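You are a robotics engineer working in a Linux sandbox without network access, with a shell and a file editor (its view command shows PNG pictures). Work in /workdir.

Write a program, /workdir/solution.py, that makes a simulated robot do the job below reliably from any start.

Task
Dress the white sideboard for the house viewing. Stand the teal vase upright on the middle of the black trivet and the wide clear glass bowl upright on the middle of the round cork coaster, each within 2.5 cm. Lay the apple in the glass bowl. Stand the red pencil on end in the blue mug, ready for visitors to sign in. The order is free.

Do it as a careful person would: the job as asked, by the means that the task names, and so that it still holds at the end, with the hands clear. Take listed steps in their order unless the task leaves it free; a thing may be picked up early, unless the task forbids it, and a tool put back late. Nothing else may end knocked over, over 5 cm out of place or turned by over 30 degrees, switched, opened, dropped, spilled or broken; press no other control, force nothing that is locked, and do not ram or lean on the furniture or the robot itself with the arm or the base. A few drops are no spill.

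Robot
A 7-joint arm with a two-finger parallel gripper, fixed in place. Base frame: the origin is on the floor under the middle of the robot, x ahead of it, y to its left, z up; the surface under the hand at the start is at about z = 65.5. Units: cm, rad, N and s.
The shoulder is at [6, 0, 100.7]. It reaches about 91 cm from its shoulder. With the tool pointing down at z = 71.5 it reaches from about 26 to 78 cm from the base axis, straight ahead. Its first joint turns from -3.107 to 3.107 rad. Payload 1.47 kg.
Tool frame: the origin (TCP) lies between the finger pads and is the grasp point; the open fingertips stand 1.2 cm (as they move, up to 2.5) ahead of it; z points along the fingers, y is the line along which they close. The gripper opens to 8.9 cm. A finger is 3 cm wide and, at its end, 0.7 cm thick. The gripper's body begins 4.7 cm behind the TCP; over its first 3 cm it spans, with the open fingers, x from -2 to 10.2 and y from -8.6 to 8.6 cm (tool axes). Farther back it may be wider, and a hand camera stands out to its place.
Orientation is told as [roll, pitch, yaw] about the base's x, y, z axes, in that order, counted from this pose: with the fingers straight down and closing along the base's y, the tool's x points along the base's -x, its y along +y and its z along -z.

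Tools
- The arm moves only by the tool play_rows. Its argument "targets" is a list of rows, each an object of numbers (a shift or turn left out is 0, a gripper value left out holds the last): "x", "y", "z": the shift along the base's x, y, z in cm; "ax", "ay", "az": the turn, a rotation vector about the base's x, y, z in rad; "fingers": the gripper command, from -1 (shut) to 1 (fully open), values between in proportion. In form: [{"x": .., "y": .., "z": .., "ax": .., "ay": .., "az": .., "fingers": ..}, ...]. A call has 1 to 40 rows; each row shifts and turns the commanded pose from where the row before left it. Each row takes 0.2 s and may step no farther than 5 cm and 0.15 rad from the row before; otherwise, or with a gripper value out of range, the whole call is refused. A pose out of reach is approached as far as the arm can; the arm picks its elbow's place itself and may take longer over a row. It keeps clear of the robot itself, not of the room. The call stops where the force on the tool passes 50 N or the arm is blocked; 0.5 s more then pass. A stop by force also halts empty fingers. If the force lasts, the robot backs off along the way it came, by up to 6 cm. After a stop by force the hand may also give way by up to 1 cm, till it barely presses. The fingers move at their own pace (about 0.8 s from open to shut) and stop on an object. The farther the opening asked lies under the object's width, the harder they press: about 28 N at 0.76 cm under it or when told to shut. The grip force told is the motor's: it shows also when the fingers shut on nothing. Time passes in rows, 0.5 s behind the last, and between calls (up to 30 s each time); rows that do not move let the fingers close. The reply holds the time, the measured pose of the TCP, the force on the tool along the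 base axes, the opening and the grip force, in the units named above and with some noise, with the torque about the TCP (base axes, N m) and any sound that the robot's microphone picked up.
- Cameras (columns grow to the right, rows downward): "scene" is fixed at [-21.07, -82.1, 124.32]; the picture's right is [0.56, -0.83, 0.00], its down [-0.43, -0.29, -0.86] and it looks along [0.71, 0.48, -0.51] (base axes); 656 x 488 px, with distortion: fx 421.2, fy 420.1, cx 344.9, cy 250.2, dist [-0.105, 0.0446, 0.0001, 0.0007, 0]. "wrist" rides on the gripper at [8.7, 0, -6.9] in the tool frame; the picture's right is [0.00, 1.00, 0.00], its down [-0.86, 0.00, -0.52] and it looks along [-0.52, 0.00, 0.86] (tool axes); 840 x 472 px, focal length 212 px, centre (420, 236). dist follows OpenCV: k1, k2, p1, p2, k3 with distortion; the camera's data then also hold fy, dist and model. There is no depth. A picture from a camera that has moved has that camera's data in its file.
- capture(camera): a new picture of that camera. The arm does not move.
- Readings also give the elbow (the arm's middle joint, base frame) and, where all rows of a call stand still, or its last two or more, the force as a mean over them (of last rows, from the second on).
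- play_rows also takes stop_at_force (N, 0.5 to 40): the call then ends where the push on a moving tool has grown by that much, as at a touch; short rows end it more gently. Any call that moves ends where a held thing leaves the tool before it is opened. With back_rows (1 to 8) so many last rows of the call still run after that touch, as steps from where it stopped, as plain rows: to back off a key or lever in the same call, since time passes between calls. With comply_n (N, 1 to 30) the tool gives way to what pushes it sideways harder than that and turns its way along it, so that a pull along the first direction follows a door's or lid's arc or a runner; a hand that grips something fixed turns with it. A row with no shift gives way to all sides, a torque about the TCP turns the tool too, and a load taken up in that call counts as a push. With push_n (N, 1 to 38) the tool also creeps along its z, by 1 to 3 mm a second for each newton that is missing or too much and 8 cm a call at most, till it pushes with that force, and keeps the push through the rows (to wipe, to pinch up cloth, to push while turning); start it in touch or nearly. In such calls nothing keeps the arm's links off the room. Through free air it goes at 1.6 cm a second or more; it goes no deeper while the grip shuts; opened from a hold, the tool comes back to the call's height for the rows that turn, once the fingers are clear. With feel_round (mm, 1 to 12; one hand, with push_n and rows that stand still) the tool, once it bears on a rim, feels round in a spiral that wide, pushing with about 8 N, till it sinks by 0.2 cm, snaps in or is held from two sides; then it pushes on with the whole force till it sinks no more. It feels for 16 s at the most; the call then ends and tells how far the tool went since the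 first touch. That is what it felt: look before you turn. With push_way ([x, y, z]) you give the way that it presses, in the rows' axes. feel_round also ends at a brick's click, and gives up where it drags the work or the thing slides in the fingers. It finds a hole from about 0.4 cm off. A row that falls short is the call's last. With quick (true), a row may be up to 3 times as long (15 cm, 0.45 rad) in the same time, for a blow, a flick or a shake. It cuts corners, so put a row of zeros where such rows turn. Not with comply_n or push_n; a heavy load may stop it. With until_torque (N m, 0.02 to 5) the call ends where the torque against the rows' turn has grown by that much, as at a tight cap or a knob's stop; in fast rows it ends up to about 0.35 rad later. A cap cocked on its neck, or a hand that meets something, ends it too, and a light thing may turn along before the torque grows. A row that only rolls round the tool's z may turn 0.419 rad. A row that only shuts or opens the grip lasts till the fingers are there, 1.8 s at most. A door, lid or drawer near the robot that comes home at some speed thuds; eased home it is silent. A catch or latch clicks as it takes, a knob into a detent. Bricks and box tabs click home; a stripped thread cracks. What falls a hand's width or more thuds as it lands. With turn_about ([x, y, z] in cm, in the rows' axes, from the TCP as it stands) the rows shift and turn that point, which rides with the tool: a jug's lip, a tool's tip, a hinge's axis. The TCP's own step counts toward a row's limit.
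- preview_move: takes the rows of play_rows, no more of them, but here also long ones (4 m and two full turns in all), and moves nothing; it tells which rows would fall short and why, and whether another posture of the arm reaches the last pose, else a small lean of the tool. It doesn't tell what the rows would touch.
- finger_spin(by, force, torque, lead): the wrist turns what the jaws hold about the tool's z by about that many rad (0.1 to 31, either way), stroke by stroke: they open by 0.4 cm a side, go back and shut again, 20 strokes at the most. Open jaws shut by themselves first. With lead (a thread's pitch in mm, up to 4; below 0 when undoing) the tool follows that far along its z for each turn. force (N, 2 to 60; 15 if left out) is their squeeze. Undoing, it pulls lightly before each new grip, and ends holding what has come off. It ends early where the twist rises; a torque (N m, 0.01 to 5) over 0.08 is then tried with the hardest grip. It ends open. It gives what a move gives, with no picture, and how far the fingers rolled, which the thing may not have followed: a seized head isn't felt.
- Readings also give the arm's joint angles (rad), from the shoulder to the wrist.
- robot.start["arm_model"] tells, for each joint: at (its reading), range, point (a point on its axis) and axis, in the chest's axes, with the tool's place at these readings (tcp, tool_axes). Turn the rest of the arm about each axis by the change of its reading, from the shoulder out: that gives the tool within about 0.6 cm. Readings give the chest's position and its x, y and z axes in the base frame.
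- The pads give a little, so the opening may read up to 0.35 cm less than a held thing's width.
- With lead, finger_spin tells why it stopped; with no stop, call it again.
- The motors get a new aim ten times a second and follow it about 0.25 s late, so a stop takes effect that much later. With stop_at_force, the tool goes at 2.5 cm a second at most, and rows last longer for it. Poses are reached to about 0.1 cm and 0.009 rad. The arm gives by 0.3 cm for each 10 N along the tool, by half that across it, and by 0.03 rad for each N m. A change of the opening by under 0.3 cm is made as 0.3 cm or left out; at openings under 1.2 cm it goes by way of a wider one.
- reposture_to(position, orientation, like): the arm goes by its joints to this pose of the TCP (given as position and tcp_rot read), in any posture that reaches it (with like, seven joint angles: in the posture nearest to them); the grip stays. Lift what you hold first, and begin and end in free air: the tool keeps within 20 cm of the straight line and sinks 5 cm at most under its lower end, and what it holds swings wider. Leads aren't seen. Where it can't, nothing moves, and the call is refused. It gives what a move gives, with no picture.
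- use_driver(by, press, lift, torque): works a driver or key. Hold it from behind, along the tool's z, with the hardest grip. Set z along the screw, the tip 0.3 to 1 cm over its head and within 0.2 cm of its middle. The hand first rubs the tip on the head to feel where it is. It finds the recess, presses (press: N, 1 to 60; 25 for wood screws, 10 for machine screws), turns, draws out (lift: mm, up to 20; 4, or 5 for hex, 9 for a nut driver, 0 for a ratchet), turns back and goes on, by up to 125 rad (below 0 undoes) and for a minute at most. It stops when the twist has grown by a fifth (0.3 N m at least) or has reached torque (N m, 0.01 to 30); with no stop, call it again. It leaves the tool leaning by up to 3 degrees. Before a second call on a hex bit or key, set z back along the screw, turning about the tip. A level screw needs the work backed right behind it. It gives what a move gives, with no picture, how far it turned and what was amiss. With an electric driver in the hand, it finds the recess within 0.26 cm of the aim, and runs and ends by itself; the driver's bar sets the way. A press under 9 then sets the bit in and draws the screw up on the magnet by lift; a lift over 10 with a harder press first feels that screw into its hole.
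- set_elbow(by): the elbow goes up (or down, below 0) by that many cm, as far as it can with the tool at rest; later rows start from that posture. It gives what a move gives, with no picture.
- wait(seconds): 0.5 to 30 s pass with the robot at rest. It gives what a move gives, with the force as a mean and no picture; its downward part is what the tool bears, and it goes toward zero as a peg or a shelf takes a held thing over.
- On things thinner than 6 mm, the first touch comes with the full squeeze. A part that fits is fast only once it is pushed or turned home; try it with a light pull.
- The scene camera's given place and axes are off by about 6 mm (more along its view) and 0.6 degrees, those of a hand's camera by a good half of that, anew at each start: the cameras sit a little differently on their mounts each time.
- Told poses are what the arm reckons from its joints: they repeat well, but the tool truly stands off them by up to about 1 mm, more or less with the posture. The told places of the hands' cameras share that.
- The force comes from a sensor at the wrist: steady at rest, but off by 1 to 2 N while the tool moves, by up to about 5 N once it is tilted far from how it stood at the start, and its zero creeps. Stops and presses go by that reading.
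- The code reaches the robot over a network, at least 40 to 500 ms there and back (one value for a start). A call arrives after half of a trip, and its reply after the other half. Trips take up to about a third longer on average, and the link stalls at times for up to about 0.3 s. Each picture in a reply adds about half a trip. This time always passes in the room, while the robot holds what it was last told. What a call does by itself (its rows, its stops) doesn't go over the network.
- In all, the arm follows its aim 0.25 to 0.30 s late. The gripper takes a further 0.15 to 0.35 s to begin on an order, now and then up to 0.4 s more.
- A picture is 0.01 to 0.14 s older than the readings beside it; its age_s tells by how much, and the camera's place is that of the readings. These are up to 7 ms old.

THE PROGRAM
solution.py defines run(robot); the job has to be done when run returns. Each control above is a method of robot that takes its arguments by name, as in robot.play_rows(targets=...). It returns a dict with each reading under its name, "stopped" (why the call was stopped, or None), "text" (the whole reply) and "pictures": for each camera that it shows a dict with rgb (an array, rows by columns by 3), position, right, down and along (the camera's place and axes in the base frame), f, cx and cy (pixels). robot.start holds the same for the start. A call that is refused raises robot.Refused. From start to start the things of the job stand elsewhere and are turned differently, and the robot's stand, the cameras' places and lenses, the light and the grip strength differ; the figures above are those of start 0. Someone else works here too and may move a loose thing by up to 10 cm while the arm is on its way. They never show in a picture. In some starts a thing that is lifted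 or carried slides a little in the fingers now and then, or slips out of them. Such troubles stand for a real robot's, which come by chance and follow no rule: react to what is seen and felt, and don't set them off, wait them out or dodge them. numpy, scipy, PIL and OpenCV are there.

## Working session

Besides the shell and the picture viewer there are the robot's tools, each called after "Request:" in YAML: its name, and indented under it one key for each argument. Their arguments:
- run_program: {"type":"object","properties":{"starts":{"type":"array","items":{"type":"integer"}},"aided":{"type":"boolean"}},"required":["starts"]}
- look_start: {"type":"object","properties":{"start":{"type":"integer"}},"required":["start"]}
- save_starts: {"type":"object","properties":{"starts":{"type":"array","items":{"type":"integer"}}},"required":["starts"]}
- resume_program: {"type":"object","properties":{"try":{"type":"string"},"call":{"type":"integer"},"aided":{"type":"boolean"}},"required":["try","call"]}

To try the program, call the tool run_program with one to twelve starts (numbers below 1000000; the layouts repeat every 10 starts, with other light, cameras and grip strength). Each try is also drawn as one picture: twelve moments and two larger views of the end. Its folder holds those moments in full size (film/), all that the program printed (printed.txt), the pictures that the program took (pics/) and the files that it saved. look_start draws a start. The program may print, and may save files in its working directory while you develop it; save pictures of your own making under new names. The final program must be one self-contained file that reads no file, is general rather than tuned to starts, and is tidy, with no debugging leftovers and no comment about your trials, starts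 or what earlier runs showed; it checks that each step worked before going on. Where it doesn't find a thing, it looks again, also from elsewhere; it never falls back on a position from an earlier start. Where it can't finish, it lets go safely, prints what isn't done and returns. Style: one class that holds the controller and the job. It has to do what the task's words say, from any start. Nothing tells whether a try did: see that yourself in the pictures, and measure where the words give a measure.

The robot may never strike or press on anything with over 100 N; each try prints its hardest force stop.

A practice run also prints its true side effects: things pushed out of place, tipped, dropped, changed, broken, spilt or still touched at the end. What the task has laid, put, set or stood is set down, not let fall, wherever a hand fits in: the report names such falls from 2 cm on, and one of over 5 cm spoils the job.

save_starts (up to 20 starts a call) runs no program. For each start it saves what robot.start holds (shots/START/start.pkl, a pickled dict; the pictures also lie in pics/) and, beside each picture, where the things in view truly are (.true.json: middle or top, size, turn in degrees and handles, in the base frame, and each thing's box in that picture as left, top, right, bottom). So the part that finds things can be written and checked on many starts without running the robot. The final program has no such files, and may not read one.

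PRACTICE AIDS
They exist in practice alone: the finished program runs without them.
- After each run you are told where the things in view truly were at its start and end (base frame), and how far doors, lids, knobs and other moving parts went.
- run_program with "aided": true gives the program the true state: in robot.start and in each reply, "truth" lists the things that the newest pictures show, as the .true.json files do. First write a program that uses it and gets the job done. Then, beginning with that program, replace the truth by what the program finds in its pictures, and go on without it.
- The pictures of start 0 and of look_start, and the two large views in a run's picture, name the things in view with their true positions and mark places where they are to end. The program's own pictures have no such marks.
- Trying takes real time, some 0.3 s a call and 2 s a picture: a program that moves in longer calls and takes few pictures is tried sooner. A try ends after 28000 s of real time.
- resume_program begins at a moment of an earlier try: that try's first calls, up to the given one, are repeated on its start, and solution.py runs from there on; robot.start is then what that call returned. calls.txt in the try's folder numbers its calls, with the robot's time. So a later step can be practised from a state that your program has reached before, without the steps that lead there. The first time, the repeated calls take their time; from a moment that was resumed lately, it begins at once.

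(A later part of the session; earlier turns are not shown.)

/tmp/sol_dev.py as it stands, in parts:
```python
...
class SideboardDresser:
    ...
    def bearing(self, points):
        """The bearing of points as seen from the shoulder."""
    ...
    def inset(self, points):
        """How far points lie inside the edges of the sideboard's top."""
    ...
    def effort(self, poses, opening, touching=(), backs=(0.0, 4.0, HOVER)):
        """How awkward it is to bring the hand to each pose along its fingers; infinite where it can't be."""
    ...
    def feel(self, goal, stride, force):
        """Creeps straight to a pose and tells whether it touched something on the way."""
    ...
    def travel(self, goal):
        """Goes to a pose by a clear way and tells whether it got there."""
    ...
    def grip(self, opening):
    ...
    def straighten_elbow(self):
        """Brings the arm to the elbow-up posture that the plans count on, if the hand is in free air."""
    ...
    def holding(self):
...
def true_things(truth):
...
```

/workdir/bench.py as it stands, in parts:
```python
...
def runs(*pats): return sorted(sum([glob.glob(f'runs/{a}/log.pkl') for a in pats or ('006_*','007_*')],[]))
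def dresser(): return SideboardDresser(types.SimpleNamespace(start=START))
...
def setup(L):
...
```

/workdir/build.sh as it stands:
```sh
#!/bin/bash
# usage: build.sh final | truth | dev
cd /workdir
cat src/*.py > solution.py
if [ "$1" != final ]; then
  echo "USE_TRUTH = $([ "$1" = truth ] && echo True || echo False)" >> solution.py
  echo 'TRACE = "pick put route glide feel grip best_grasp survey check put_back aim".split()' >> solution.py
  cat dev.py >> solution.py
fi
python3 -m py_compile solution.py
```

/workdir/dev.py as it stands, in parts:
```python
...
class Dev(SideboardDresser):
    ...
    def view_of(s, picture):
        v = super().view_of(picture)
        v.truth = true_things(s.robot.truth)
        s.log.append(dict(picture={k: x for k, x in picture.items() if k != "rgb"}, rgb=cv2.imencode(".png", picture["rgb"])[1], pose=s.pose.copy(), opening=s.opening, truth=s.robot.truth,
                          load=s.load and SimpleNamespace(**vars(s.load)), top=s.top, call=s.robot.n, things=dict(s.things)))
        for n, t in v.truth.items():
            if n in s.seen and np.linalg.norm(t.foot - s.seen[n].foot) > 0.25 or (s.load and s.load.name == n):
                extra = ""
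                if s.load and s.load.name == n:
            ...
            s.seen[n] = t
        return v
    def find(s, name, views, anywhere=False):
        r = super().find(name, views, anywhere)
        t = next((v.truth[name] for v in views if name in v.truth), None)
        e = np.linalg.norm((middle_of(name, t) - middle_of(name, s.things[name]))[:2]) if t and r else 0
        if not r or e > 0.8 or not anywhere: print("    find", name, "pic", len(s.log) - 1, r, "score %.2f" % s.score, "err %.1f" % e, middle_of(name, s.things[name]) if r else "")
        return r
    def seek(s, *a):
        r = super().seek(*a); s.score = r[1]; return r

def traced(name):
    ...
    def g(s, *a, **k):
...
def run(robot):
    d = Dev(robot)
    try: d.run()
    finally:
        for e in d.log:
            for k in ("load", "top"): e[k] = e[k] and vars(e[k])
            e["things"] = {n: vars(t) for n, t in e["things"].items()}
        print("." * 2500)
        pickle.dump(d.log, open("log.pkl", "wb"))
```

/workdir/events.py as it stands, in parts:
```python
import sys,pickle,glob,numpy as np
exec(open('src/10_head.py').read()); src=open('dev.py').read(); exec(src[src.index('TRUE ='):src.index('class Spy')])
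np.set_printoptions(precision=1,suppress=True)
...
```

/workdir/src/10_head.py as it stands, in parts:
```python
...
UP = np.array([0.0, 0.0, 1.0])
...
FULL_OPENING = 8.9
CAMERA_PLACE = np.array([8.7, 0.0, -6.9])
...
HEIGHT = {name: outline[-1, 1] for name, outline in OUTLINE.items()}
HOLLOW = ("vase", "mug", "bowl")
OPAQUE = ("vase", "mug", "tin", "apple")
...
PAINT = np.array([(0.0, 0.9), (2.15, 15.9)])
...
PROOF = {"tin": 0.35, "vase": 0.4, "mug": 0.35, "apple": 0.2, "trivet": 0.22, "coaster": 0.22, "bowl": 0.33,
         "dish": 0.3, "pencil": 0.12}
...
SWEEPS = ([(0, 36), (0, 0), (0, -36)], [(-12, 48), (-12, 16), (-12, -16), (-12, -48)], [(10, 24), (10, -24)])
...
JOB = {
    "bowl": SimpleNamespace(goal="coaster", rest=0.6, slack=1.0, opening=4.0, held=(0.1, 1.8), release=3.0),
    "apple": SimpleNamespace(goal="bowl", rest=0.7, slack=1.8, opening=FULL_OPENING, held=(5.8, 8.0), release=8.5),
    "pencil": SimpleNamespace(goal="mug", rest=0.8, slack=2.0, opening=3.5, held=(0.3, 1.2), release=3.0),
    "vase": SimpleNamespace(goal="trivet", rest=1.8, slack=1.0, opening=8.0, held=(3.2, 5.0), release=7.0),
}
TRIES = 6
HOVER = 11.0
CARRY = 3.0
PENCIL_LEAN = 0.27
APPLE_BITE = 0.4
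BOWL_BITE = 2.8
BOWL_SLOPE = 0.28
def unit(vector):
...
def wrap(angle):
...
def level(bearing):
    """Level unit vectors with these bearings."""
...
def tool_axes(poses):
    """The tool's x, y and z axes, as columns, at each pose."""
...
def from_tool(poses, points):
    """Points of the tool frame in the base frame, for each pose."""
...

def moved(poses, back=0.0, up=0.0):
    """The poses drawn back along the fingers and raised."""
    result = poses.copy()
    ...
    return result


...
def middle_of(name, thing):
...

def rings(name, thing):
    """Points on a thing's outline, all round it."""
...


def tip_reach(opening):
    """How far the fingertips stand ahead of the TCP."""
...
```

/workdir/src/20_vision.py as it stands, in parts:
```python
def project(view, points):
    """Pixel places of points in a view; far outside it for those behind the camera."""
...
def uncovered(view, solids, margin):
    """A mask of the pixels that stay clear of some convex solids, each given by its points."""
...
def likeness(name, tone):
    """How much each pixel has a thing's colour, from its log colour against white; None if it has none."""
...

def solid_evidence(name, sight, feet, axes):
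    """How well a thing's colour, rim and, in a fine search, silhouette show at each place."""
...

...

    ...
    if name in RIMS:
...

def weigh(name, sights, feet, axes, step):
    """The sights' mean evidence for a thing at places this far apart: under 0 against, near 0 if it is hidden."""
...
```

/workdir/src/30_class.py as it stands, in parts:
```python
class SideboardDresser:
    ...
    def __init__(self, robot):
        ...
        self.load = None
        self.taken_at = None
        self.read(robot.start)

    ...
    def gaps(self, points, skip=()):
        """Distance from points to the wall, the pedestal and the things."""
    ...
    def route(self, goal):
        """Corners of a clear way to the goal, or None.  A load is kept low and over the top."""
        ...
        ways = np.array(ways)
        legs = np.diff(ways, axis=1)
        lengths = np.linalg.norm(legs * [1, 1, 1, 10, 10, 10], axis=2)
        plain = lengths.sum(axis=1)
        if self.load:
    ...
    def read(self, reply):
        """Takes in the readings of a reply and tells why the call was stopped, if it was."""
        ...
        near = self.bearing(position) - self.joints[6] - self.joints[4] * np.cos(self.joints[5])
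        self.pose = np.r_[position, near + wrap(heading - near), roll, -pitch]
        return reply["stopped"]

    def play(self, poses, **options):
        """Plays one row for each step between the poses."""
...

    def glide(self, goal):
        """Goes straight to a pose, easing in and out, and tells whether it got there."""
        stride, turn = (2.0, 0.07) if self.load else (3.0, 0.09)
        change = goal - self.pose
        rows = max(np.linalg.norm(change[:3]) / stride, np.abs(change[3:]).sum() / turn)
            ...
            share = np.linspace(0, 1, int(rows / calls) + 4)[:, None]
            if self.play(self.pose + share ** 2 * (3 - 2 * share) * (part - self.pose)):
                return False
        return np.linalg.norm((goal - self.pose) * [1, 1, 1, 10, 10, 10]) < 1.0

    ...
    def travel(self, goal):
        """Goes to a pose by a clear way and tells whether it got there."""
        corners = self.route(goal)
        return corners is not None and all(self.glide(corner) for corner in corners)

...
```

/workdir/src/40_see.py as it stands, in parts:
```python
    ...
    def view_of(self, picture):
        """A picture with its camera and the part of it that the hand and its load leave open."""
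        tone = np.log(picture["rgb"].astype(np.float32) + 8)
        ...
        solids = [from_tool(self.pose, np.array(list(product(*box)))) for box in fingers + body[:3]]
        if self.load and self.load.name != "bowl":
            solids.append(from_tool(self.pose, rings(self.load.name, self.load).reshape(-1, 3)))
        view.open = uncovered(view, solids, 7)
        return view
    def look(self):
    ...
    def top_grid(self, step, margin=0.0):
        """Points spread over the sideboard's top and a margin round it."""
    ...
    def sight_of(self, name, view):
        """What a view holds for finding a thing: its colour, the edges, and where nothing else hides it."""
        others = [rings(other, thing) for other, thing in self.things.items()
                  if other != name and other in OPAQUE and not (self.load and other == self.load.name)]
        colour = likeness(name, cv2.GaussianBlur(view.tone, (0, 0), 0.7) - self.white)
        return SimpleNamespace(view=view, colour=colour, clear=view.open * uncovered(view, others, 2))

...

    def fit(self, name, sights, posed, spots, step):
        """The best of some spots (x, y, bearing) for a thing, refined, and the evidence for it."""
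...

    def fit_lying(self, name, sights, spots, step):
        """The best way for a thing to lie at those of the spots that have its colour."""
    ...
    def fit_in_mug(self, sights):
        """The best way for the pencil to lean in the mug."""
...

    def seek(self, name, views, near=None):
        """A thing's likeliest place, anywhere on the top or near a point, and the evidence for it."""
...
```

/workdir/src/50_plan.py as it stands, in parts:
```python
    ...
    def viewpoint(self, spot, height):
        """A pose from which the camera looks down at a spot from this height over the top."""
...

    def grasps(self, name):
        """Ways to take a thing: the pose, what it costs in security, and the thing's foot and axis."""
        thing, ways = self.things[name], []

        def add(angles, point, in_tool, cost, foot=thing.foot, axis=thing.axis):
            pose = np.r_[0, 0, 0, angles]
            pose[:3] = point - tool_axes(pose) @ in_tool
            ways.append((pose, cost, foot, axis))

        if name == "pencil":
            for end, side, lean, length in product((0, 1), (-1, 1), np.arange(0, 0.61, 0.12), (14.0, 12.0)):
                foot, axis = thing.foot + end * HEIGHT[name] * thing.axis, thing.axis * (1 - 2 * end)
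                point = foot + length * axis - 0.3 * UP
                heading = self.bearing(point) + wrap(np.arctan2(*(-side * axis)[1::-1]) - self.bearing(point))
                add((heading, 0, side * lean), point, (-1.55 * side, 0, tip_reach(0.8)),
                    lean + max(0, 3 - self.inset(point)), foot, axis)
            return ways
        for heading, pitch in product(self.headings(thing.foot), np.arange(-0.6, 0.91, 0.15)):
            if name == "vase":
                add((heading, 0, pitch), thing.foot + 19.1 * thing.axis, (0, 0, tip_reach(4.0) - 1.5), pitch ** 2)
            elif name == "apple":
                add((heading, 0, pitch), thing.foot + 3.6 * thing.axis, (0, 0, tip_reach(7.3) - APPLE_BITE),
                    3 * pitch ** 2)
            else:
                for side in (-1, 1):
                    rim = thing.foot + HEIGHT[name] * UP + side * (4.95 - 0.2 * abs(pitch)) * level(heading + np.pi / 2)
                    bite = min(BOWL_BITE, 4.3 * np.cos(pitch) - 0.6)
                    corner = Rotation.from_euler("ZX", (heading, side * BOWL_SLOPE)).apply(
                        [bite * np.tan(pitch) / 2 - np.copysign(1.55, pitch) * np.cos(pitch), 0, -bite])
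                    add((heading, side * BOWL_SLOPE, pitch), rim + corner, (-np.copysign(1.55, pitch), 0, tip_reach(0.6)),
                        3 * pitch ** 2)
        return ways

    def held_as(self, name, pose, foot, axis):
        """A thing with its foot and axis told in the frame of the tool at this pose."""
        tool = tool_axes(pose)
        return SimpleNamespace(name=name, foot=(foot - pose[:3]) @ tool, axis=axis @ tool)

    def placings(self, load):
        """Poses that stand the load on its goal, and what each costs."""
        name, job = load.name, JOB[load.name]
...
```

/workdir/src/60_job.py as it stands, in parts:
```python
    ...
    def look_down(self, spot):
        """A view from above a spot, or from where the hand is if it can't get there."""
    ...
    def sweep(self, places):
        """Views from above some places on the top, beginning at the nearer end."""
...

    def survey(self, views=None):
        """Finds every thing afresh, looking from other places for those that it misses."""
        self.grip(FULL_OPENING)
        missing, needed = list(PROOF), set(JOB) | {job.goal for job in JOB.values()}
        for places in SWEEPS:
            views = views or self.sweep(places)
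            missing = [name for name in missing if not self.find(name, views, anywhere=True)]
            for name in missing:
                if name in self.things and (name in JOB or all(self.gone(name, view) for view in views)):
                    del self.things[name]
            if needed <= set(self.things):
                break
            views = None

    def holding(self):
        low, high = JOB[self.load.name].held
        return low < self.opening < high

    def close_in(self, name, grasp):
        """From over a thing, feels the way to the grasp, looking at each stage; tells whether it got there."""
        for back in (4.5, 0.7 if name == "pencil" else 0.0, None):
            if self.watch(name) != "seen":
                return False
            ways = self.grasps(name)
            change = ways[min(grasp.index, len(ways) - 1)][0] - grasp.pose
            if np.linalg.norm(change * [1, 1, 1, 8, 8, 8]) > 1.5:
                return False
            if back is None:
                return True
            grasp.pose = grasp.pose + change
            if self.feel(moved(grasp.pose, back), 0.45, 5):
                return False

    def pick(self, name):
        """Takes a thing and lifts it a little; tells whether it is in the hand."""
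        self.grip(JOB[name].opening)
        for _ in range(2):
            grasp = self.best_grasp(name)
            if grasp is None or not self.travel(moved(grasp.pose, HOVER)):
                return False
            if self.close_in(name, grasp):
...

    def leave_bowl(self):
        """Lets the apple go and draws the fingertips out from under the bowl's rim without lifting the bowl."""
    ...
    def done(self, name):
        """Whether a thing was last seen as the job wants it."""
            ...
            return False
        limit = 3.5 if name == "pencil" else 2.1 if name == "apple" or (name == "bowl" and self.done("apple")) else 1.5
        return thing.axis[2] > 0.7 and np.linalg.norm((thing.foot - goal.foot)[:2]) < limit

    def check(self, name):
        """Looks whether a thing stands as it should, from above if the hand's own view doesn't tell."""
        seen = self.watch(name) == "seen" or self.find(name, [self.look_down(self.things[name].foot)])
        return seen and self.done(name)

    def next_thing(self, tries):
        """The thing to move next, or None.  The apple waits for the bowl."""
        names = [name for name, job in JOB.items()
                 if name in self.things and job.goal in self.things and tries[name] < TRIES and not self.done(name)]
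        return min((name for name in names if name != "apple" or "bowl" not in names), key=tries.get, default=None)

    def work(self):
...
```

```bash
cd /workdir && cp -r src src_v1 && python3 - <<'E'
import re
def sub(path, old, new):
    s=open(path).read(); assert s.count(old)==1,(path,old,s.count(old)); open(path,'w').write(s.replace(old,new))
H='src/10_head.py'
sub(H,'''TRIES = 6
HOVER = 11.0
CARRY = 3.0
PENCIL_LEAN = 0.27
''','''# The weights, in N, that the wrist can tell from its own errors.
WEIGHT = {"vase": 4.4, "bowl": 2.6}
TRIES = 6
HOVER = 11.0
CARRY = 3.3
PENCIL_LEANS = np.array([0.25, 0.35, 0.45])
''')
sub(H,'''def moved(poses, back=0.0, up=0.0):''','''def apart(poses, others):
    """How far poses lie apart, a turn counting as the shift that it gives 8 cm from the TCP."""
    return np.linalg.norm((poses - others) * [1, 1, 1, 8, 8, 8], axis=-1)


def moved(poses, back=0.0, up=0.0):''')
C='src/30_class.py'
sub(C,'''        self.taken_at = None
''','')
sub(C,'''        self.pose = np.r_[position, near + wrap(heading - near), roll, -pitch]
''','''        self.pose = np.r_[position, near + wrap(heading - near), roll, -pitch]
        if self.load and self.holding():
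            self.things[self.load.name] = in_room(self.pose, self.load)
''')
sub(H,'''def rings(name, thing):''','''def in_room(pose, load):
    """The place of a thing that the tool holds at this pose."""
    tool = tool_axes(pose)
    return SimpleNamespace(foot=pose[:3] + load.foot @ tool.T, axis=load.axis @ tool.T)


def rings(name, thing):''')
sub(C,'''        lengths = np.linalg.norm(legs * [1, 1, 1, 10, 10, 10], axis=2)
''','''        lengths = apart(ways[:, 1:], ways[:, :-1])
''')
sub(C,'''        legs = np.diff(ways, axis=1)
''','')
sub(C,'''        stride, turn = (2.0, 0.07) if self.load else (3.0, 0.09)
''','''        stride, turn = (2.0, 0.07) if self.load else (3.0, 0.09)
''')
sub(C,'''    def glide(self, goal):
        """Goes straight to a pose, easing in and out, and tells whether it got there."""''','''    def glide(self, goal, **options):
        """Goes straight to a pose, easing in and out, and tells whether it got there."""''')
sub(C,'''* (part - self.pose)):
                return False
        return np.linalg.norm((goal - self.pose) * [1, 1, 1, 10, 10, 10]) < 1.0''','''* (part - self.pose), **options):
                return False
        return apart(goal, self.pose) < 1.0''')
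sub(C,'''        """Goes to a pose by a clear way and tells whether it got there."""
        corners = self.route(goal)
        return corners is not None and all(self.glide(corner) for corner in corners)''','''        """Goes to a pose by a clear way and tells whether it got there.  A heavy load stops at any touch."""
        corners = self.route(goal)
        guard = {"stop_at_force": 3.5} if self.load and self.load.name in WEIGHT else {}
        return corners is not None and all(self.glide(corner, **guard) for corner in corners)''')

S='src/40_see.py'
sub(S,'''the part of it that the hand and its load leave open."""''','''the part of it that the hand leaves open."""''')
sub(S,'''        if self.load and self.load.name != "bowl":
            solids.append(from_tool(self.pose, rings(self.load.name, self.load).reshape(-1, 3)))
''','')
sub(S,'''        others = [rings(other, thing) for other, thing in self.things.items()
                  if other != name and other in OPAQUE and not (self.load and other == self.load.name)]
''','''        others = [rings(other, thing) for other, thing in self.things.items() if other != name and other in OPAQUE]
''')
sub(S,'uncovered(view, others, 2))','uncovered(view, others, 3))')
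s=open(S).read()
a=s.index('    def fit(self'); b=s.index('    def fit_lying')
s=s[:a]+'''    def refine(self, name, sights, posed, spot):
        """The best place for a thing close to a spot (x, y, bearing), and the evidence for it."""
        turns = np.arange(-2, 3) * 0.12 if posed == self.lying else [0]
        steps = np.array(list(product(range(-3, 4), range(-3, 4), turns)))
        for step in (0.3, 0.08):
            feet, axes = posed(name, spot + step * steps)
            scores = weigh(name, sights, feet, axes, step)
            best = np.argmax(scores)
            spot = spot + step * steps[best]
        return SimpleNamespace(foot=feet[best], axis=axes[best]), scores[best]

    def fit(self, name, sights, posed, spots, step):
        """The best place for a thing among spots this far apart, and the evidence for it."""
        if not len(spots):
            return None, 0.0
        scores, found = weigh(name, sights, *posed(name, spots), step), []
        for _ in range(3):
            spot = spots[np.argmax(scores)]
            scores[np.linalg.norm((spots - spot)[:, :2], axis=1) < 2] = -np.inf
            found.append(self.refine(name, sights, posed, spot))
        return max(found, key=itemgetter(1))

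'''+s[b:]
a=s.index('    def seek(self')
s=s[:a]+'''    def seek(self, name, sights, near=None):
        """A thing's likeliest place, anywhere on the top or near a point, and the evidence for it."""
        step = 0.5 if name in ("bowl", "tin", "pencil") else 1.0
        spots = self.top_grid(step)
        if near is not None:
            spots = spots[np.linalg.norm((spots - near)[:, :2], axis=1) < 13]
        if name == "dish":
            spots = spots[self.gaps(spots + 1.5 * UP, (name,)) > 3]
        found = [] if name == "pencil" else [self.fit(name, sights, self.standing, spots, step)]
        if name == "pencil" or (name == "vase" and near is None and found[0][1] < 0.7):
            found.append(self.fit_lying(name, sights, spots, step))
        if name == "pencil" and "mug" in self.things:
            found.append(self.fit_in_mug(sights))
        return max(found, key=itemgetter(1))

    def recall(self, name, sights):
        """The best place for a thing close to where it was last known to be, and the evidence for it."""
        known = self.things[name]
        spot = np.r_[middle_of(name, known)[:2], np.arctan2(known.axis[1], known.axis[0])]
        lies = name == "pencil" or (name == "vase" and known.axis[2] < 0.7)
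        return self.refine(name, sights, self.lying if lies else self.standing, spot)

    def find(self, name, views, anywhere=False):
        """Enters a thing where the views show it.  Gives "seen", "hidden" or "gone"."""
        sights, known = [self.sight_of(name, view) for view in views], self.things.get(name)
        thing, score = self.recall(name, sights) if known else (None, -np.inf)
        if score < max(2 * PROOF[name], 0.5):
            rival, proof = self.seek(name, sights, None if anywhere else middle_of(name, known))
            if proof > max(PROOF[name], score + 0.05):
                thing, score = rival, proof
        if score < 0.7 * PROOF[name]:
            return "gone" if score < -0.1 else "hidden"
        self.things[name] = thing
        return "seen"

    def watch(self, name):
        """Looks for a thing and its load, and follows others that have been moved."""
        view = self.look()
        if self.load:
            self.find_load(view)
        for other, thing in list(self.things.items()):
            if other in OPAQUE and other != name and not (self.load and other == self.load.name):
                if weigh(other, [self.sight_of(other, view)], thing.foot[None], thing.axis[None], 0.3)[0] < -0.1:
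                    self.find(other, [view])
        return self.find(name, [view])

    def find_load(self, view):
        """Finds how the load has swung and slid between the pads since it was taken."""
        load, pinch = self.load, np.array([0.0, 0.0, tip_reach(self.opening) - 0.7])
        pencil = load.name == "pencil"
        swings, slides = np.array(list(product(np.arange(-60, 61) * 0.02 if pencil else np.arange(-10, 11) * 0.04,
                                               np.arange(-20, 21) * 0.2))).T
        turns = Rotation.from_euler("y", swings[:, None])
        axes = turns.apply(load.taken.axis)
        ways = SimpleNamespace(foot=pinch + turns.apply(load.taken.foot - pinch) - slides[:, None] * axes, axis=axes)
        if pencil:
            scores = held_paint_evidence(view, likeness("pencil", view.tone - self.white), ways, pinch)
        else:
            places = in_room(view.pose, ways)
            scores = weigh(load.name, [self.sight_of(load.name, view)], places.foot, places.axis, 0.3)
        best = np.argmax(scores - 0.25 * np.abs(swings) - 0.05 * np.abs(slides))
        load.foot, load.axis, load.slide = ways.foot[best], ways.axis[best], slides[best]
        self.things[load.name] = in_room(self.pose, load)

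'''
open(S,'w').write(s)
V='src/20_vision.py'
sub(V,'''def solid_evidence(''','''def held_paint_evidence(view, red, ways, pinch):
    """How well each way for the pencil to sit in the fingers explains where its paint begins and ends."""
    (column, first), (_, last) = project(view, from_tool(view.pose, pinch + [(1.2, 0, 0), (-1.6, 0, 0)])).astype(int)
    red = cv2.blur(red, (5, 1))
    beside = red[:, [column - 28, column + 28]].max(axis=1)
    votes = (red[:, column - 5:column + 6].max(axis=1) - 0.4) * (1 - beside) / 50
    votes[first:last] = np.maximum(votes[first:last], 0)
    near_side = ways.foot + 0.4 * unit(np.cross(np.cross(ways.axis, CAMERA_PLACE - pinch), ways.axis))
    scores = []
    for paint in (PAINT, HEIGHT["pencil"] - PAINT):
        ends = near_side[:, None, None] + paint[..., None] * ways.axis[:, None, None]
        rows = np.sort(project(view, from_tool(view.pose, ends))[..., 1], axis=2)
        scores.append(np.diff(np.interp(rows, np.arange(len(votes)), np.cumsum(votes)), axis=2).sum(axis=(1, 2)))
    return np.max(scores, axis=0)


def solid_evidence(''')
E
cat > t_held.py <<'E'
from bench import *
rows=[]
for p in runs(*sys.argv[1:]):
    L=load(p); j=None; taken=None
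    for i,e in enumerate(L):
        if not e['load']: taken=None; continue
        if j is None: j,V=setup(L)
        n=e['load']['name']
        if taken is None: taken=e['load'].get('taken') or SimpleNamespace(foot=e['load']['foot'],axis=e['load']['axis'])
        if isinstance(taken,dict): taken=SimpleNamespace(**taken)
        t=true_things(e['truth']).get(n)
        if t is None or 'things' not in e: continue
        j.things={k:SimpleNamespace(**x) for k,x in e['things'].items()}
        v=view(j,e); j.load.taken=taken; t0=time.time(); j.find_load(v); dt=time.time()-t0
        c=(np.array(t.raw['centre'])-e['pose'][:3])@tool_axes(e['pose'])
        m=j.load.foot+j.load.axis*HEIGHT[n]/2; m0=taken.foot+taken.axis*HEIGHT[n]/2
        sw=np.arcsin(np.cross(taken.axis,j.load.axis)[1])
        tilt=np.degrees(np.arccos(min(j.things[n].axis[2],1)))
        rows.append((n,p.split('/')[1],i,np.linalg.norm(c-m0),np.linalg.norm(c-m),sw,j.load.slide,tilt,t.raw.get('tilt'),e['pose'][2],taken.axis,dt))
for n in JOB:
    R=[r for r in rows if r[0]==n]
    print(n,len(R),'prior err mean %.2f max %.2f; found mean %.2f max %.2f; t %.1f'%(np.mean([r[3] for r in R]),max(r[3] for r in R),np.mean([r[4] for r in R]),max(r[4] for r in R),np.mean([r[-1] for r in R])))
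    for r in R:
        if r[4]>0.6 or r[3]>0.8 or abs(r[5])>0.07: print('  %s %s %d prior %.1f found %.1f swing %.2f slide %.1f tilt %.0f/%s z %.0f %s'%r[:-1])
E
./build.sh dev; time python3 t_held.py '008_*' '009_*'
```

```text
bowl 26 prior err mean 0.22 max 0.45; found mean 0.34 max 0.65; t 0.1
  bowl 009_start20 7 prior 0.3 found 0.6 swing 0.00 slide 0.4 tilt 0/1 z 76 [ 0.54  0.28 -0.79]
  bowl 009_start20 8 prior 0.2 found 0.6 swing 0.00 slide 0.4 tilt 0/1 z 75 [ 0.54  0.28 -0.79]
  bowl 009_start27 9 prior 0.3 found 0.6 swing 0.07 slide 0.2 tilt 4/1 z 76 [ 0.28 -0.28 -0.92]
  bowl 009_start27 10 prior 0.3 found 0.6 swing 0.00 slide 0.4 tilt 0/1 z 75 [ 0.28 -0.28 -0.92]
  bowl 009_start29 8 prior 0.2 found 0.2 swing 0.07 slide 0.0 tilt 4/4 z 75 [ 0.28 -0.28 -0.92]
apple 26 prior err mean 0.21 max 0.75; found mean 0.18 max 0.35; t 0.1
  apple 008_start17 15 prior 0.2 found 0.3 swing -0.12 slide 0.4 tilt 10/17 z 83 [ 0.  0. -1.]
  apple 008_start17 16 prior 0.7 found 0.3 swing -0.12 slide 0.4 tilt 10/16 z 76 [ 0.  0. -1.]
  apple 009_start24 31 prior 0.3 found 0.2 swing -0.16 slide 0.4 tilt 9/0 z 83 [ 0.  0. -1.]
pencil 56 prior err mean 0.28 max 0.69; found mean 0.51 max 2.11; t 0.0
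  pencil 008_start15 32 prior 0.6 found 0.8 swing 0.10 slide -1.2 tilt 11/75 z 81 [ 0.97 -0.   -0.24]
  pencil 009_start23 43 prior 0.2 found 0.5 swing 0.12 slide -0.4 tilt 11/72 z 79 [1. 0. 0.]
  pencil 009_start25 20 prior 0.4 found 1.3 swing -0.44 slide 0.4 tilt 11/77 z 80 [-0.83  0.   -0.56]
  pencil 009_start25 23 prior 0.4 found 1.3 swing -0.44 slide 0.4 tilt 11/77 z 80 [-0.83  0.   -0.56]
  pencil 009_start25 38 prior 0.1 found 1.3 swing -0.42 slide 0.8 tilt 10/76 z 80 [-0.83 -0.   -0.56]
  pencil 009_start25 41 prior 0.1 found 1.0 swing -0.32 slide 0.6 tilt 3/75 z 80 [-0.83 -0.   -0.56]
  pencil 009_start27 22 prior 0.5 found 1.1 swing 0.02 slide -1.6 tilt 13/76 z 79 [ 0.97  0.   -0.24]
  pencil 009_start28 20 prior 0.2 found 1.5 swing 1.16 slide -1.4 tilt 81/76 z 79 [-0.99  0.   -0.12]
  pencil 009_start28 34 prior 0.1 found 1.5 swing 1.16 slide -1.4 tilt 80/76 z 79 [-0.99 -0.   -0.12]
  pencil 009_start28 48 prior 0.1 found 1.9 swing -0.62 slide 1.2 tilt 20/89 z 80 [-0.89  0.   -0.46]
  pencil 009_start28 51 prior 0.1 found 1.7 swing -0.52 slide 1.2 tilt 12/89 z 81 [-0.89  0.   -0.46]
  pencil 009_start28 60 prior 0.2 found 2.1 swing -0.70 slide 1.2 tilt 26/89 z 80 [-0.89 -0.   -0.46]
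  pencil 009_start28 63 prior 0.2 found 2.1 swing -0.68 slide 1.2 tilt 24/89 z 80 [-0.89 -0.   -0.46]
  pencil 009_start28 72 prior 0.1 found 1.8 swing -0.62 slide 1.2 tilt 21/85 z 80 [-0.89 -0.   -0.46]
  pencil 009_start28 75 prior 0.1 found 1.4 swing -0.44 slide 1.0 tilt 7/84 z 81 [-0.89 -0.   -0.46]
vase 22 prior err mean 0.25 max 1.26; found mean 0.26 max 0.74; t 0.4
  vase 008_start15 25 prior 1.2 found 0.3 swing -0.04 slide 1.2 tilt 3/1 z 89 [ 0.3   0.   -0.96]
  vase 008_start15 26 prior 1.3 found 0.3 swing -0.04 slide 1.2 tilt 2/0 z 89 [ 0.3   0.   -0.96]
  vase 009_start27 27 prior 0.2 found 0.7 swing 0.04 slide 0.6 tilt 2/0 z 89 [ 0.56 -0.   -0.83]
  vase 009_start27 28 prior 0.2 found 0.7 swing 0.04 slide 0.6 tilt 2/0 z 88 [ 0.56 -0.   -0.83]
real	1m8.325s
user	1m5.360s
sys	0m2.015s
```

```bash
cd /workdir && python3 - <<'E'
def sub(path, old, new):
    s=open(path).read(); assert s.count(old)==1,(path,old,s.count(old)); open(path,'w').write(s.replace(old,new))
S='src/40_see.py'
sub(S,'''        """Looks for a thing and its load, and follows others that have been moved."""
        view = self.look()
        if self.load:
            self.find_load(view)
''','''        """Looks for a thing.  Also follows the load, unless it is inside its goal, and what has been moved."""
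        view = self.look()
        if self.load and self.gaps(self.things[self.load.name].foot) > 0:
            self.find_load(view)
''')
P='src/50_plan.py'
s=open(P).read()
s=s[:s.index('    def grasps(self')]+'''    def grasps(self, name):
        """Ways to take a thing: the poses, what they cost in security, and the load that each gives."""
        thing, poses, costs, loads = self.things[name], [], [], []

        def add(angles, point, in_tool, cost, foot=thing.foot, axis=thing.axis):
            pose = np.r_[0, 0, 0, angles]
            tool = tool_axes(pose)
            pose[:3] = point - tool @ in_tool
            poses.append(pose)
            costs.append(cost)
            loads.append(SimpleNamespace(name=name, foot=(foot - pose[:3]) @ tool, axis=axis @ tool))

        def along(direction):
            """The heading along a direction, as the last joint has it."""
            return self.bearing(thing.foot) + wrap(np.arctan2(direction[1], direction[0]) - self.bearing(thing.foot))

        upright = list(product(self.headings(thing.foot), np.arange(-0.6, 0.91, 0.15)))
        if name == "pencil":
            for end, side, lean, length in product((0, 1), (-1, 1), np.arange(0, 0.61, 0.12), (14.5, 13.0)):
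                foot, axis = thing.foot + end * HEIGHT[name] * thing.axis, thing.axis * (1 - 2 * end)
                point = foot + length * axis - 0.3 * UP
                add((along(-side * axis), 0, side * lean), point, (-1.55 * side, 0, tip_reach(0.8)),
                    (2 if side > 0 else 5) * lean ** 2 + 0.3 * (side < 0) + max(0, 3 - self.inset(point)), foot, axis)
        elif name == "vase" and thing.axis[2] < 0.7:
            for side, lean in product((-1, 1), np.arange(0.3, 1.0, 0.15)):
                add((along(-side * thing.axis), 0, side * lean), thing.foot + 19.1 * thing.axis - UP,
                    (0, 0, tip_reach(4.0) - 2.0), (lean - 0.7) ** 2)
        elif name == "vase":
            for heading, pitch in upright:
                add((heading, 0, pitch), thing.foot + 19.1 * thing.axis, (0, 0, tip_reach(4.0) - 1.5), pitch ** 2)
        elif name == "apple":
            for heading, pitch in upright:
                add((heading, 0, pitch), thing.foot + 3.6 * UP, (0, 0, tip_reach(7.3) - APPLE_BITE), 3 * pitch ** 2)
        else:
            for (heading, pitch), side in product(upright, (-1, 1)):
                rim = thing.foot + HEIGHT[name] * UP + side * (4.95 - 0.2 * abs(pitch)) * level(heading + np.pi / 2)
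                bite, edge = min(BOWL_BITE, 4.3 * np.cos(pitch) - 0.6), -np.copysign(1.55, pitch)
                corner = Rotation.from_euler("ZX", (heading, side * BOWL_SLOPE)).apply(
                    [bite * np.tan(pitch) / 2 + edge * np.cos(pitch), 0, -bite])
                add((heading, side * BOWL_SLOPE, pitch), rim + corner, (edge, 0, tip_reach(0.6)), 3 * pitch ** 2)
        return np.array(poses), np.array(costs), loads

    def placings(self, load):
        """Ways to stand the load on its goal: the poses over it, the poses down on it, and their costs."""
        name, job = load.name, JOB[load.name]
        spot = self.things[job.goal].foot + job.rest * UP
        x, y, z = load.axis * [1, -1, -1]
        roll, pitch = np.arctan2(y, np.hypot(x, z)), np.arctan2(x, z)
        anchor, pitches, extra = load.foot, np.array([pitch]), np.zeros(1)
        if name == "apple":
            roll, anchor, spot = 0.0, load.foot + 3.4 * load.axis, spot + 5.4 * UP
            pitches = np.arange(-0.6, 0.91, 0.1)
            extra = 6 * pitches ** 2
        elif name == "pencil":
            pitches = pitch - np.sign(pitch) * PENCIL_LEANS
            extra = pitches ** 2 + 2 * PENCIL_LEANS ** 2
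        headings = self.headings(spot)
        downs = np.array([(0, 0, 0, heading, roll, pitch) for heading, pitch in product(headings, pitches)])
        downs[:, :3] = spot - tool_axes(downs) @ anchor
        overs = moved(downs, up=HEIGHT[job.goal] - job.rest + 2.0)
        if name == "pencil":
            downs[:, :2] -= 4.2 * in_room(downs, load).axis[:, :2]
        touching = (name,) if name == "pencil" else (name, job.goal)
        return overs, downs, np.tile(extra, len(headings)) + self.effort(downs, job.release, touching)

    def best_grasp(self, name):
        """The pose that makes it easiest both to take a thing and to put it down, or None."""
        poses, costs, loads = self.grasps(name)
        costs = costs + self.effort(poses, JOB[name].opening, (name,)) + 0.1 * np.abs(poses[:, 3] - self.pose[3])
        best, best_cost, known = None, np.inf, {}
        for index in np.argsort(costs):
            if costs[index] >= best_cost:
                break
            key = () if name == "apple" else tuple(np.r_[loads[index].foot, loads[index].axis].round(1))
            if key not in known:
                known[key] = self.placings(loads[index])
            _, ends, end_costs = known[key]
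            cost = costs[index] + np.min(end_costs + 0.2 * np.abs(ends[:, 3] - poses[index, 3]))
            if cost < best_cost:
                best, best_cost = poses[index], cost
        return best

'''
open(P,'w').write(s)
H='src/10_head.py'
sub(H,'''def in_room(pose, load):
    """The place of a thing that the tool holds at this pose."""
    tool = tool_axes(pose)
    return SimpleNamespace(foot=pose[:3] + load.foot @ tool.T, axis=load.axis @ tool.T)''','''def in_room(pose, load):
    """The place of a thing that the tool holds at this pose; either may be several."""
    back = np.swapaxes(tool_axes(pose), -1, -2)
    return SimpleNamespace(foot=pose[..., :3] + load.foot @ back, axis=load.axis @ back)''')
sub(H,'opening=4.0, held=(0.1, 1.8)','opening=3.6, held=(0.1, 1.8)')
J='src/60_job.py'
s=open(J).read()
s=s[:s.index('    def survey(self')]+'''    def survey(self, views=None):
        """Finds every thing afresh, looking from other places for those that it misses."""
        self.grip(FULL_OPENING)
        missing, needed = list(PROOF), set(JOB) | {job.goal for job in JOB.values()}
        for places in SWEEPS:
            views = views or self.sweep(places)
            for name in list(missing):
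                state = self.find(name, views, anywhere=True)
                if state == "seen":
                    missing.remove(name)
                elif state == "gone" or name in JOB:
                    self.things.pop(name, None)
            if needed <= set(self.things):
                break
            views = None

    def holding(self):
        """Whether the opening fits the load."""
        low, high = JOB[self.load.name].held
        return low < self.opening < high

    def bearing_load(self):
        """Whether the load is in the hand and, where the wrist can tell, hangs free."""
        return self.holding() and self.load.tare - self.force[2] > WEIGHT.get(self.load.name, -np.inf) / 2

    def close_in(self, name, pose):
        """From over a thing, feels the way to a grasp, looking at each stage.  Gives the load to be, or None."""
        for stage, back in enumerate((4.5, 0.7 if name == "pencil" else 0.0, None)):
            if self.watch(name) not in (("seen", "hidden") if stage else ("seen",)):
                return None
            poses, _, loads = self.grasps(name)
            nearest = np.argmin(apart(poses, pose))
            if apart(poses[nearest], pose) > 1.8:
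                return None
            if back is None:
                return load
            pose, load = poses[nearest], loads[nearest]
            if self.feel(moved(pose, back), 0.45, 5):
                return None

    def pick(self, name):
        """Takes a thing and lifts it a little; tells whether it hangs well in the hand."""
        if name == "bowl" and self.done("apple"):
            del self.things["apple"]
        self.grip(JOB[name].opening)
        for _ in range(2):
            pose = self.best_grasp(name)
            if pose is None or not self.travel(moved(pose, HOVER)):
                return False
            self.straighten_elbow()
            if taken := self.close_in(name, pose):
                break
            self.glide(moved(pose, HOVER))
        else:
            return False
        if name == "pencil" and self.feel(moved(self.pose, -1.1), 0.08, 3):
            self.glide(moved(self.pose, up=0.15))
        tare = self.force[2]
        self.grip(0.0)
        self.load = SimpleNamespace(**vars(taken), taken=taken, origin=self.pose, tare=tare, slide=0.0)
        if not (self.holding() and self.glide(moved(self.pose, up=CARRY)) and self.bearing_load()):
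            return False
        self.find_load(self.look())
        return name == "pencil" or self.load.slide < 1.7

    def aim(self, near=None):
        """The best poses over and on the load's goal, or else those that lie near a given pose on it; or None."""
        overs, downs, costs = self.placings(self.load)
        if near is None:
            costs += 0.2 * np.abs(overs - self.pose)[:, 3:].sum(axis=1)
        else:
            costs = np.where(np.isfinite(costs) & (apart(downs, near) < 2.0), apart(downs, near), np.inf)
        return (overs[np.argmin(costs)], downs[np.argmin(costs)]) if np.isfinite(costs.min()) else None

    def lower(self, down):
        """From over the goal, feels the way down with the load, looking at each stage; tells whether it rests."""
        job = JOB[self.load.name]
        if self.watch(job.goal) == "gone" or not (poses := self.aim(down)):
            return False
        over, down = poses
        self.glide(over)
        touched = self.feel(down + (over - down) * job.slack / (over - down)[2], 0.4, 4)
        if self.holding() and not (touched and job.goal in HOLLOW) and self.watch(job.goal) != "gone":
            if self.aim(down) and (touched or self.feel(moved(down, up=-2.0), 0.12, 3)):
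                return self.holding()
        self.glide(over)
        return False

    def put(self, name):
        """Carries the load to its goal and sets it down there; tells whether it did."""
        goal = JOB[name].goal
        for _ in range(4):
            poses = self.aim()
            if not poses or not self.bearing_load() or (goal in JOB and not self.done(goal)):
                return False
            if not self.travel(poses[0]):
                if self.bearing_load():
                    self.watch(goal)
            elif self.lower(poses[1]):
                self.let_go()
                return True
        return False

    def put_back(self):
        """Frees the hand: what still hangs in it goes back where it stood, or else straight down till it rests."""
        if self.bearing_load():
            self.travel(moved(self.load.origin, up=CARRY))
        if self.holding():
            self.feel(moved(self.pose, up=self.load.origin[2] - 2.0 - self.pose[2]), 0.15, 3)
        self.let_go()

    def let_go(self):
        """Opens the hand and draws it back."""
        name, self.load = self.load.name, None
        if name == "apple" and self.done("apple"):
            self.leave_bowl()
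        else:
            self.grip(JOB[name].release)
        self.glide(moved(self.pose, HOVER))

'''+s[s.index('    def leave_bowl'):]
open(J,'w').write(s)
sub(J,'''        limit = 3.5 if name == "pencil" else 2.1 if name == "apple" or (name == "bowl" and self.done("apple")) else 1.5
        return thing.axis[2] > 0.7 and np.linalg.norm((thing.foot - goal.foot)[:2]) < limit
''','''        limit = 3.5 if JOB[name].goal in HOLLOW else 1.8
        return thing.axis[2] > 0.7 and np.linalg.norm((thing.foot - goal.foot)[:2]) < limit
''')
sub(J,'''        seen = self.watch(name) == "seen" or self.find(name, [self.look_down(self.things[name].foot)])
        return seen and self.done(name)
''','''        seen = self.watch(name) == "seen" or self.find(name, [self.look_down(self.things[name].foot)]) == "seen"
        return seen and self.done(name)
''')
sub(J,'''        names = [name for name, job in JOB.items()
                 if name in self.things and job.goal in self.things and tries[name] < TRIES and not self.done(name)]
        return min((name for name in names if name != "apple" or "bowl" not in names), key=tries.get, default=None)
''','''        names = [name for name, job in JOB.items()
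                 if name in self.things and job.goal in self.things and tries[name] < TRIES and not self.done(name)]
        return min((name for name in names if name != "apple" or self.done("bowl")), key=tries.get, default=None)
''')
sub('dev.py','''        if not r or e > 0.8 or not anywhere: print("    find", name, "pic", len(s.log) - 1, r, "score %.2f" % s.score, "err %.1f" % e, middle_of(name, s.things[name]) if r else "")
        return r
    def seek(s, *a):
        r = super().seek(*a); s.score = r[1]; return r
''','''        if r != "seen" or e > 0.8 or not anywhere: print("    find", name, "pic", len(s.log) - 1, r, "score", np.round(s.score, 2), "err %.1f" % e, middle_of(name, s.things[name]) if r == "seen" else "")
        return r
    def seek(s, *a):
        r = super().seek(*a); s.score.append(r[1]); return r
    def recall(s, *a):
        r = super().recall(*a); s.score.append(r[1]); return r
    def find_load(s, view):
        super().find_load(view); l = s.load
        sw = np.arcsin(np.cross(l.taken.axis, l.axis)[1])
        t = view.truth.get(l.name); e = np.linalg.norm(middle_of(l.name, s.things[l.name]) - t.raw["centre"]) if t else 0
        print("    load", l.name, "pic", len(s.log) - 1, "swing %.2f slide %.1f err %.1f" % (sw, l.slide, e), "tilt", t and t.raw.get("tilt"))
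''')
sub('dev.py','''        r = super().find(name, views, anywhere)
''','''        s.score = []
        r = super().find(name, views, anywhere)
''')
sub('dev.py','if t and r else 0','if t and r == "seen" else 0')
sub('dev.py','''            if n in s.seen and np.linalg.norm(t.foot - s.seen[n].foot) > 0.25 or (s.load and s.load.name == n):''','''            if n in s.seen and np.linalg.norm(t.foot - s.seen[n].foot) > 0.25 and not (s.load and s.load.name == n):''')
sub('dev.py','''            for k in ("load", "top"): e[k] = e[k] and vars(e[k])
''','''            for k in ("load", "top"): e[k] = e[k] and vars(e[k])
            if e["load"]: e["load"]["taken"] = vars(e["load"]["taken"])
''')
sub('build.sh','check put_back aim','check put_back lower')
E
./build.sh dev
cat > t_plan.py <<'E'
from bench import *
LAY=pickle.load(open('layouts.pkl','rb'))
def scene(s):
    j=dresser(); j.top=SimpleNamespace(**LAY[s]['top'])
    j.things={n:SimpleNamespace(foot=t['foot'].copy(),axis=t['axis'].copy()) for n,t in LAY[s]['things'].items()}
    j.pose=j.viewpoint(j.top.middle,42); return j
def plan(j,n,verbose=False):
    t=time.time(); j.opening=JOB[n].opening; g=j.best_grasp(n)
    if g is None: return 'nograsp'
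    if j.route(moved(g,HOVER)) is None: return 'noroute0'
    P,c,loads=j.grasps(n); k=np.argmin(apart(P,g)); eff=j.effort(g[None],JOB[n].opening,(n,))[0]
    j.pose=moved(g,up=CARRY); j.load=loads[k]; j.opening=np.mean(JOB[n].held)
    over,down=j.aim(); r=j.route(over)
    if verbose: print(' ',n,g[3:],'eff %.1f'%eff,'->',down[3:],'eff %.1f'%j.effort(down[None],JOB[n].release,(n,) if n=='pencil' else (n,JOB[n].goal))[0],None if r is None else 'lift %.0f'%(r[-3:,2].max()-g[2]),'%.1fs'%(time.time()-t))
    j.things[n]=in_room(down,j.load); j.load=None; j.pose=moved(down,HOVER)
    if n=='apple': j.things[n]=SimpleNamespace(foot=j.things['bowl'].foot+0.7*UP,axis=UP)
    return 'ok' if r is not None else 'noroute'
if __name__=='__main__':
  for s in range(10):
    j=scene(s); print('---',s)
    for n in JOB:
        r=plan(j,n,n=='pencil')
        if r!='ok': print(n,r)
E
time python3 t_plan.py
```

```text
--- 0
  pencil [0.86 0.   0.36] eff 0.0 -> [ 1.33  0.   -0.86] eff 0.0 lift 22 4.8s
--- 1
  pencil [ 0.82  0.   -0.24] eff 0.0 -> [0.38 0.   0.98] eff 0.0 lift 22 3.5s
--- 2
  pencil [ 0.63  0.   -0.24] eff 0.0 -> [ 0.6  -0.    0.98] eff 0.0 lift 22 3.7s
--- 3
  pencil [1.15 0.   0.  ] eff 2.4 -> [ 2.67  0.   -1.32] eff 1.3 lift 21 2.3s
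--- 4
  pencil [2.29 0.   0.48] eff 0.4 -> [ 2.7  -0.   -0.84] eff 0.8 lift 21 6.6s
--- 5
  pencil [0.77 0.   0.36] eff 0.0 -> [-0.8  -0.   -0.86] eff 0.0 lift 22 6.4s
--- 6
  pencil [-1.75  0.    0.24] eff 0.7 -> [-1.82 -0.   -0.98] eff 0.0 lift 22 6.3s
--- 7
  pencil [1.57 0.   0.24] eff 0.3 -> [ 1.69  0.   -0.98] eff 0.0 lift 22 5.0s
--- 8
  pencil [0.84 0.   0.12] eff 1.3 -> [-1.05  0.   -1.2 ] eff 1.2 lift 21 3.7s
--- 9
  pencil [ 0.66  0.   -0.24] eff 0.0 -> [0.75 0.   0.98] eff 0.0 lift 22 3.5s
real	1m45.155s
user	1m42.978s
sys	0m1.651s
```

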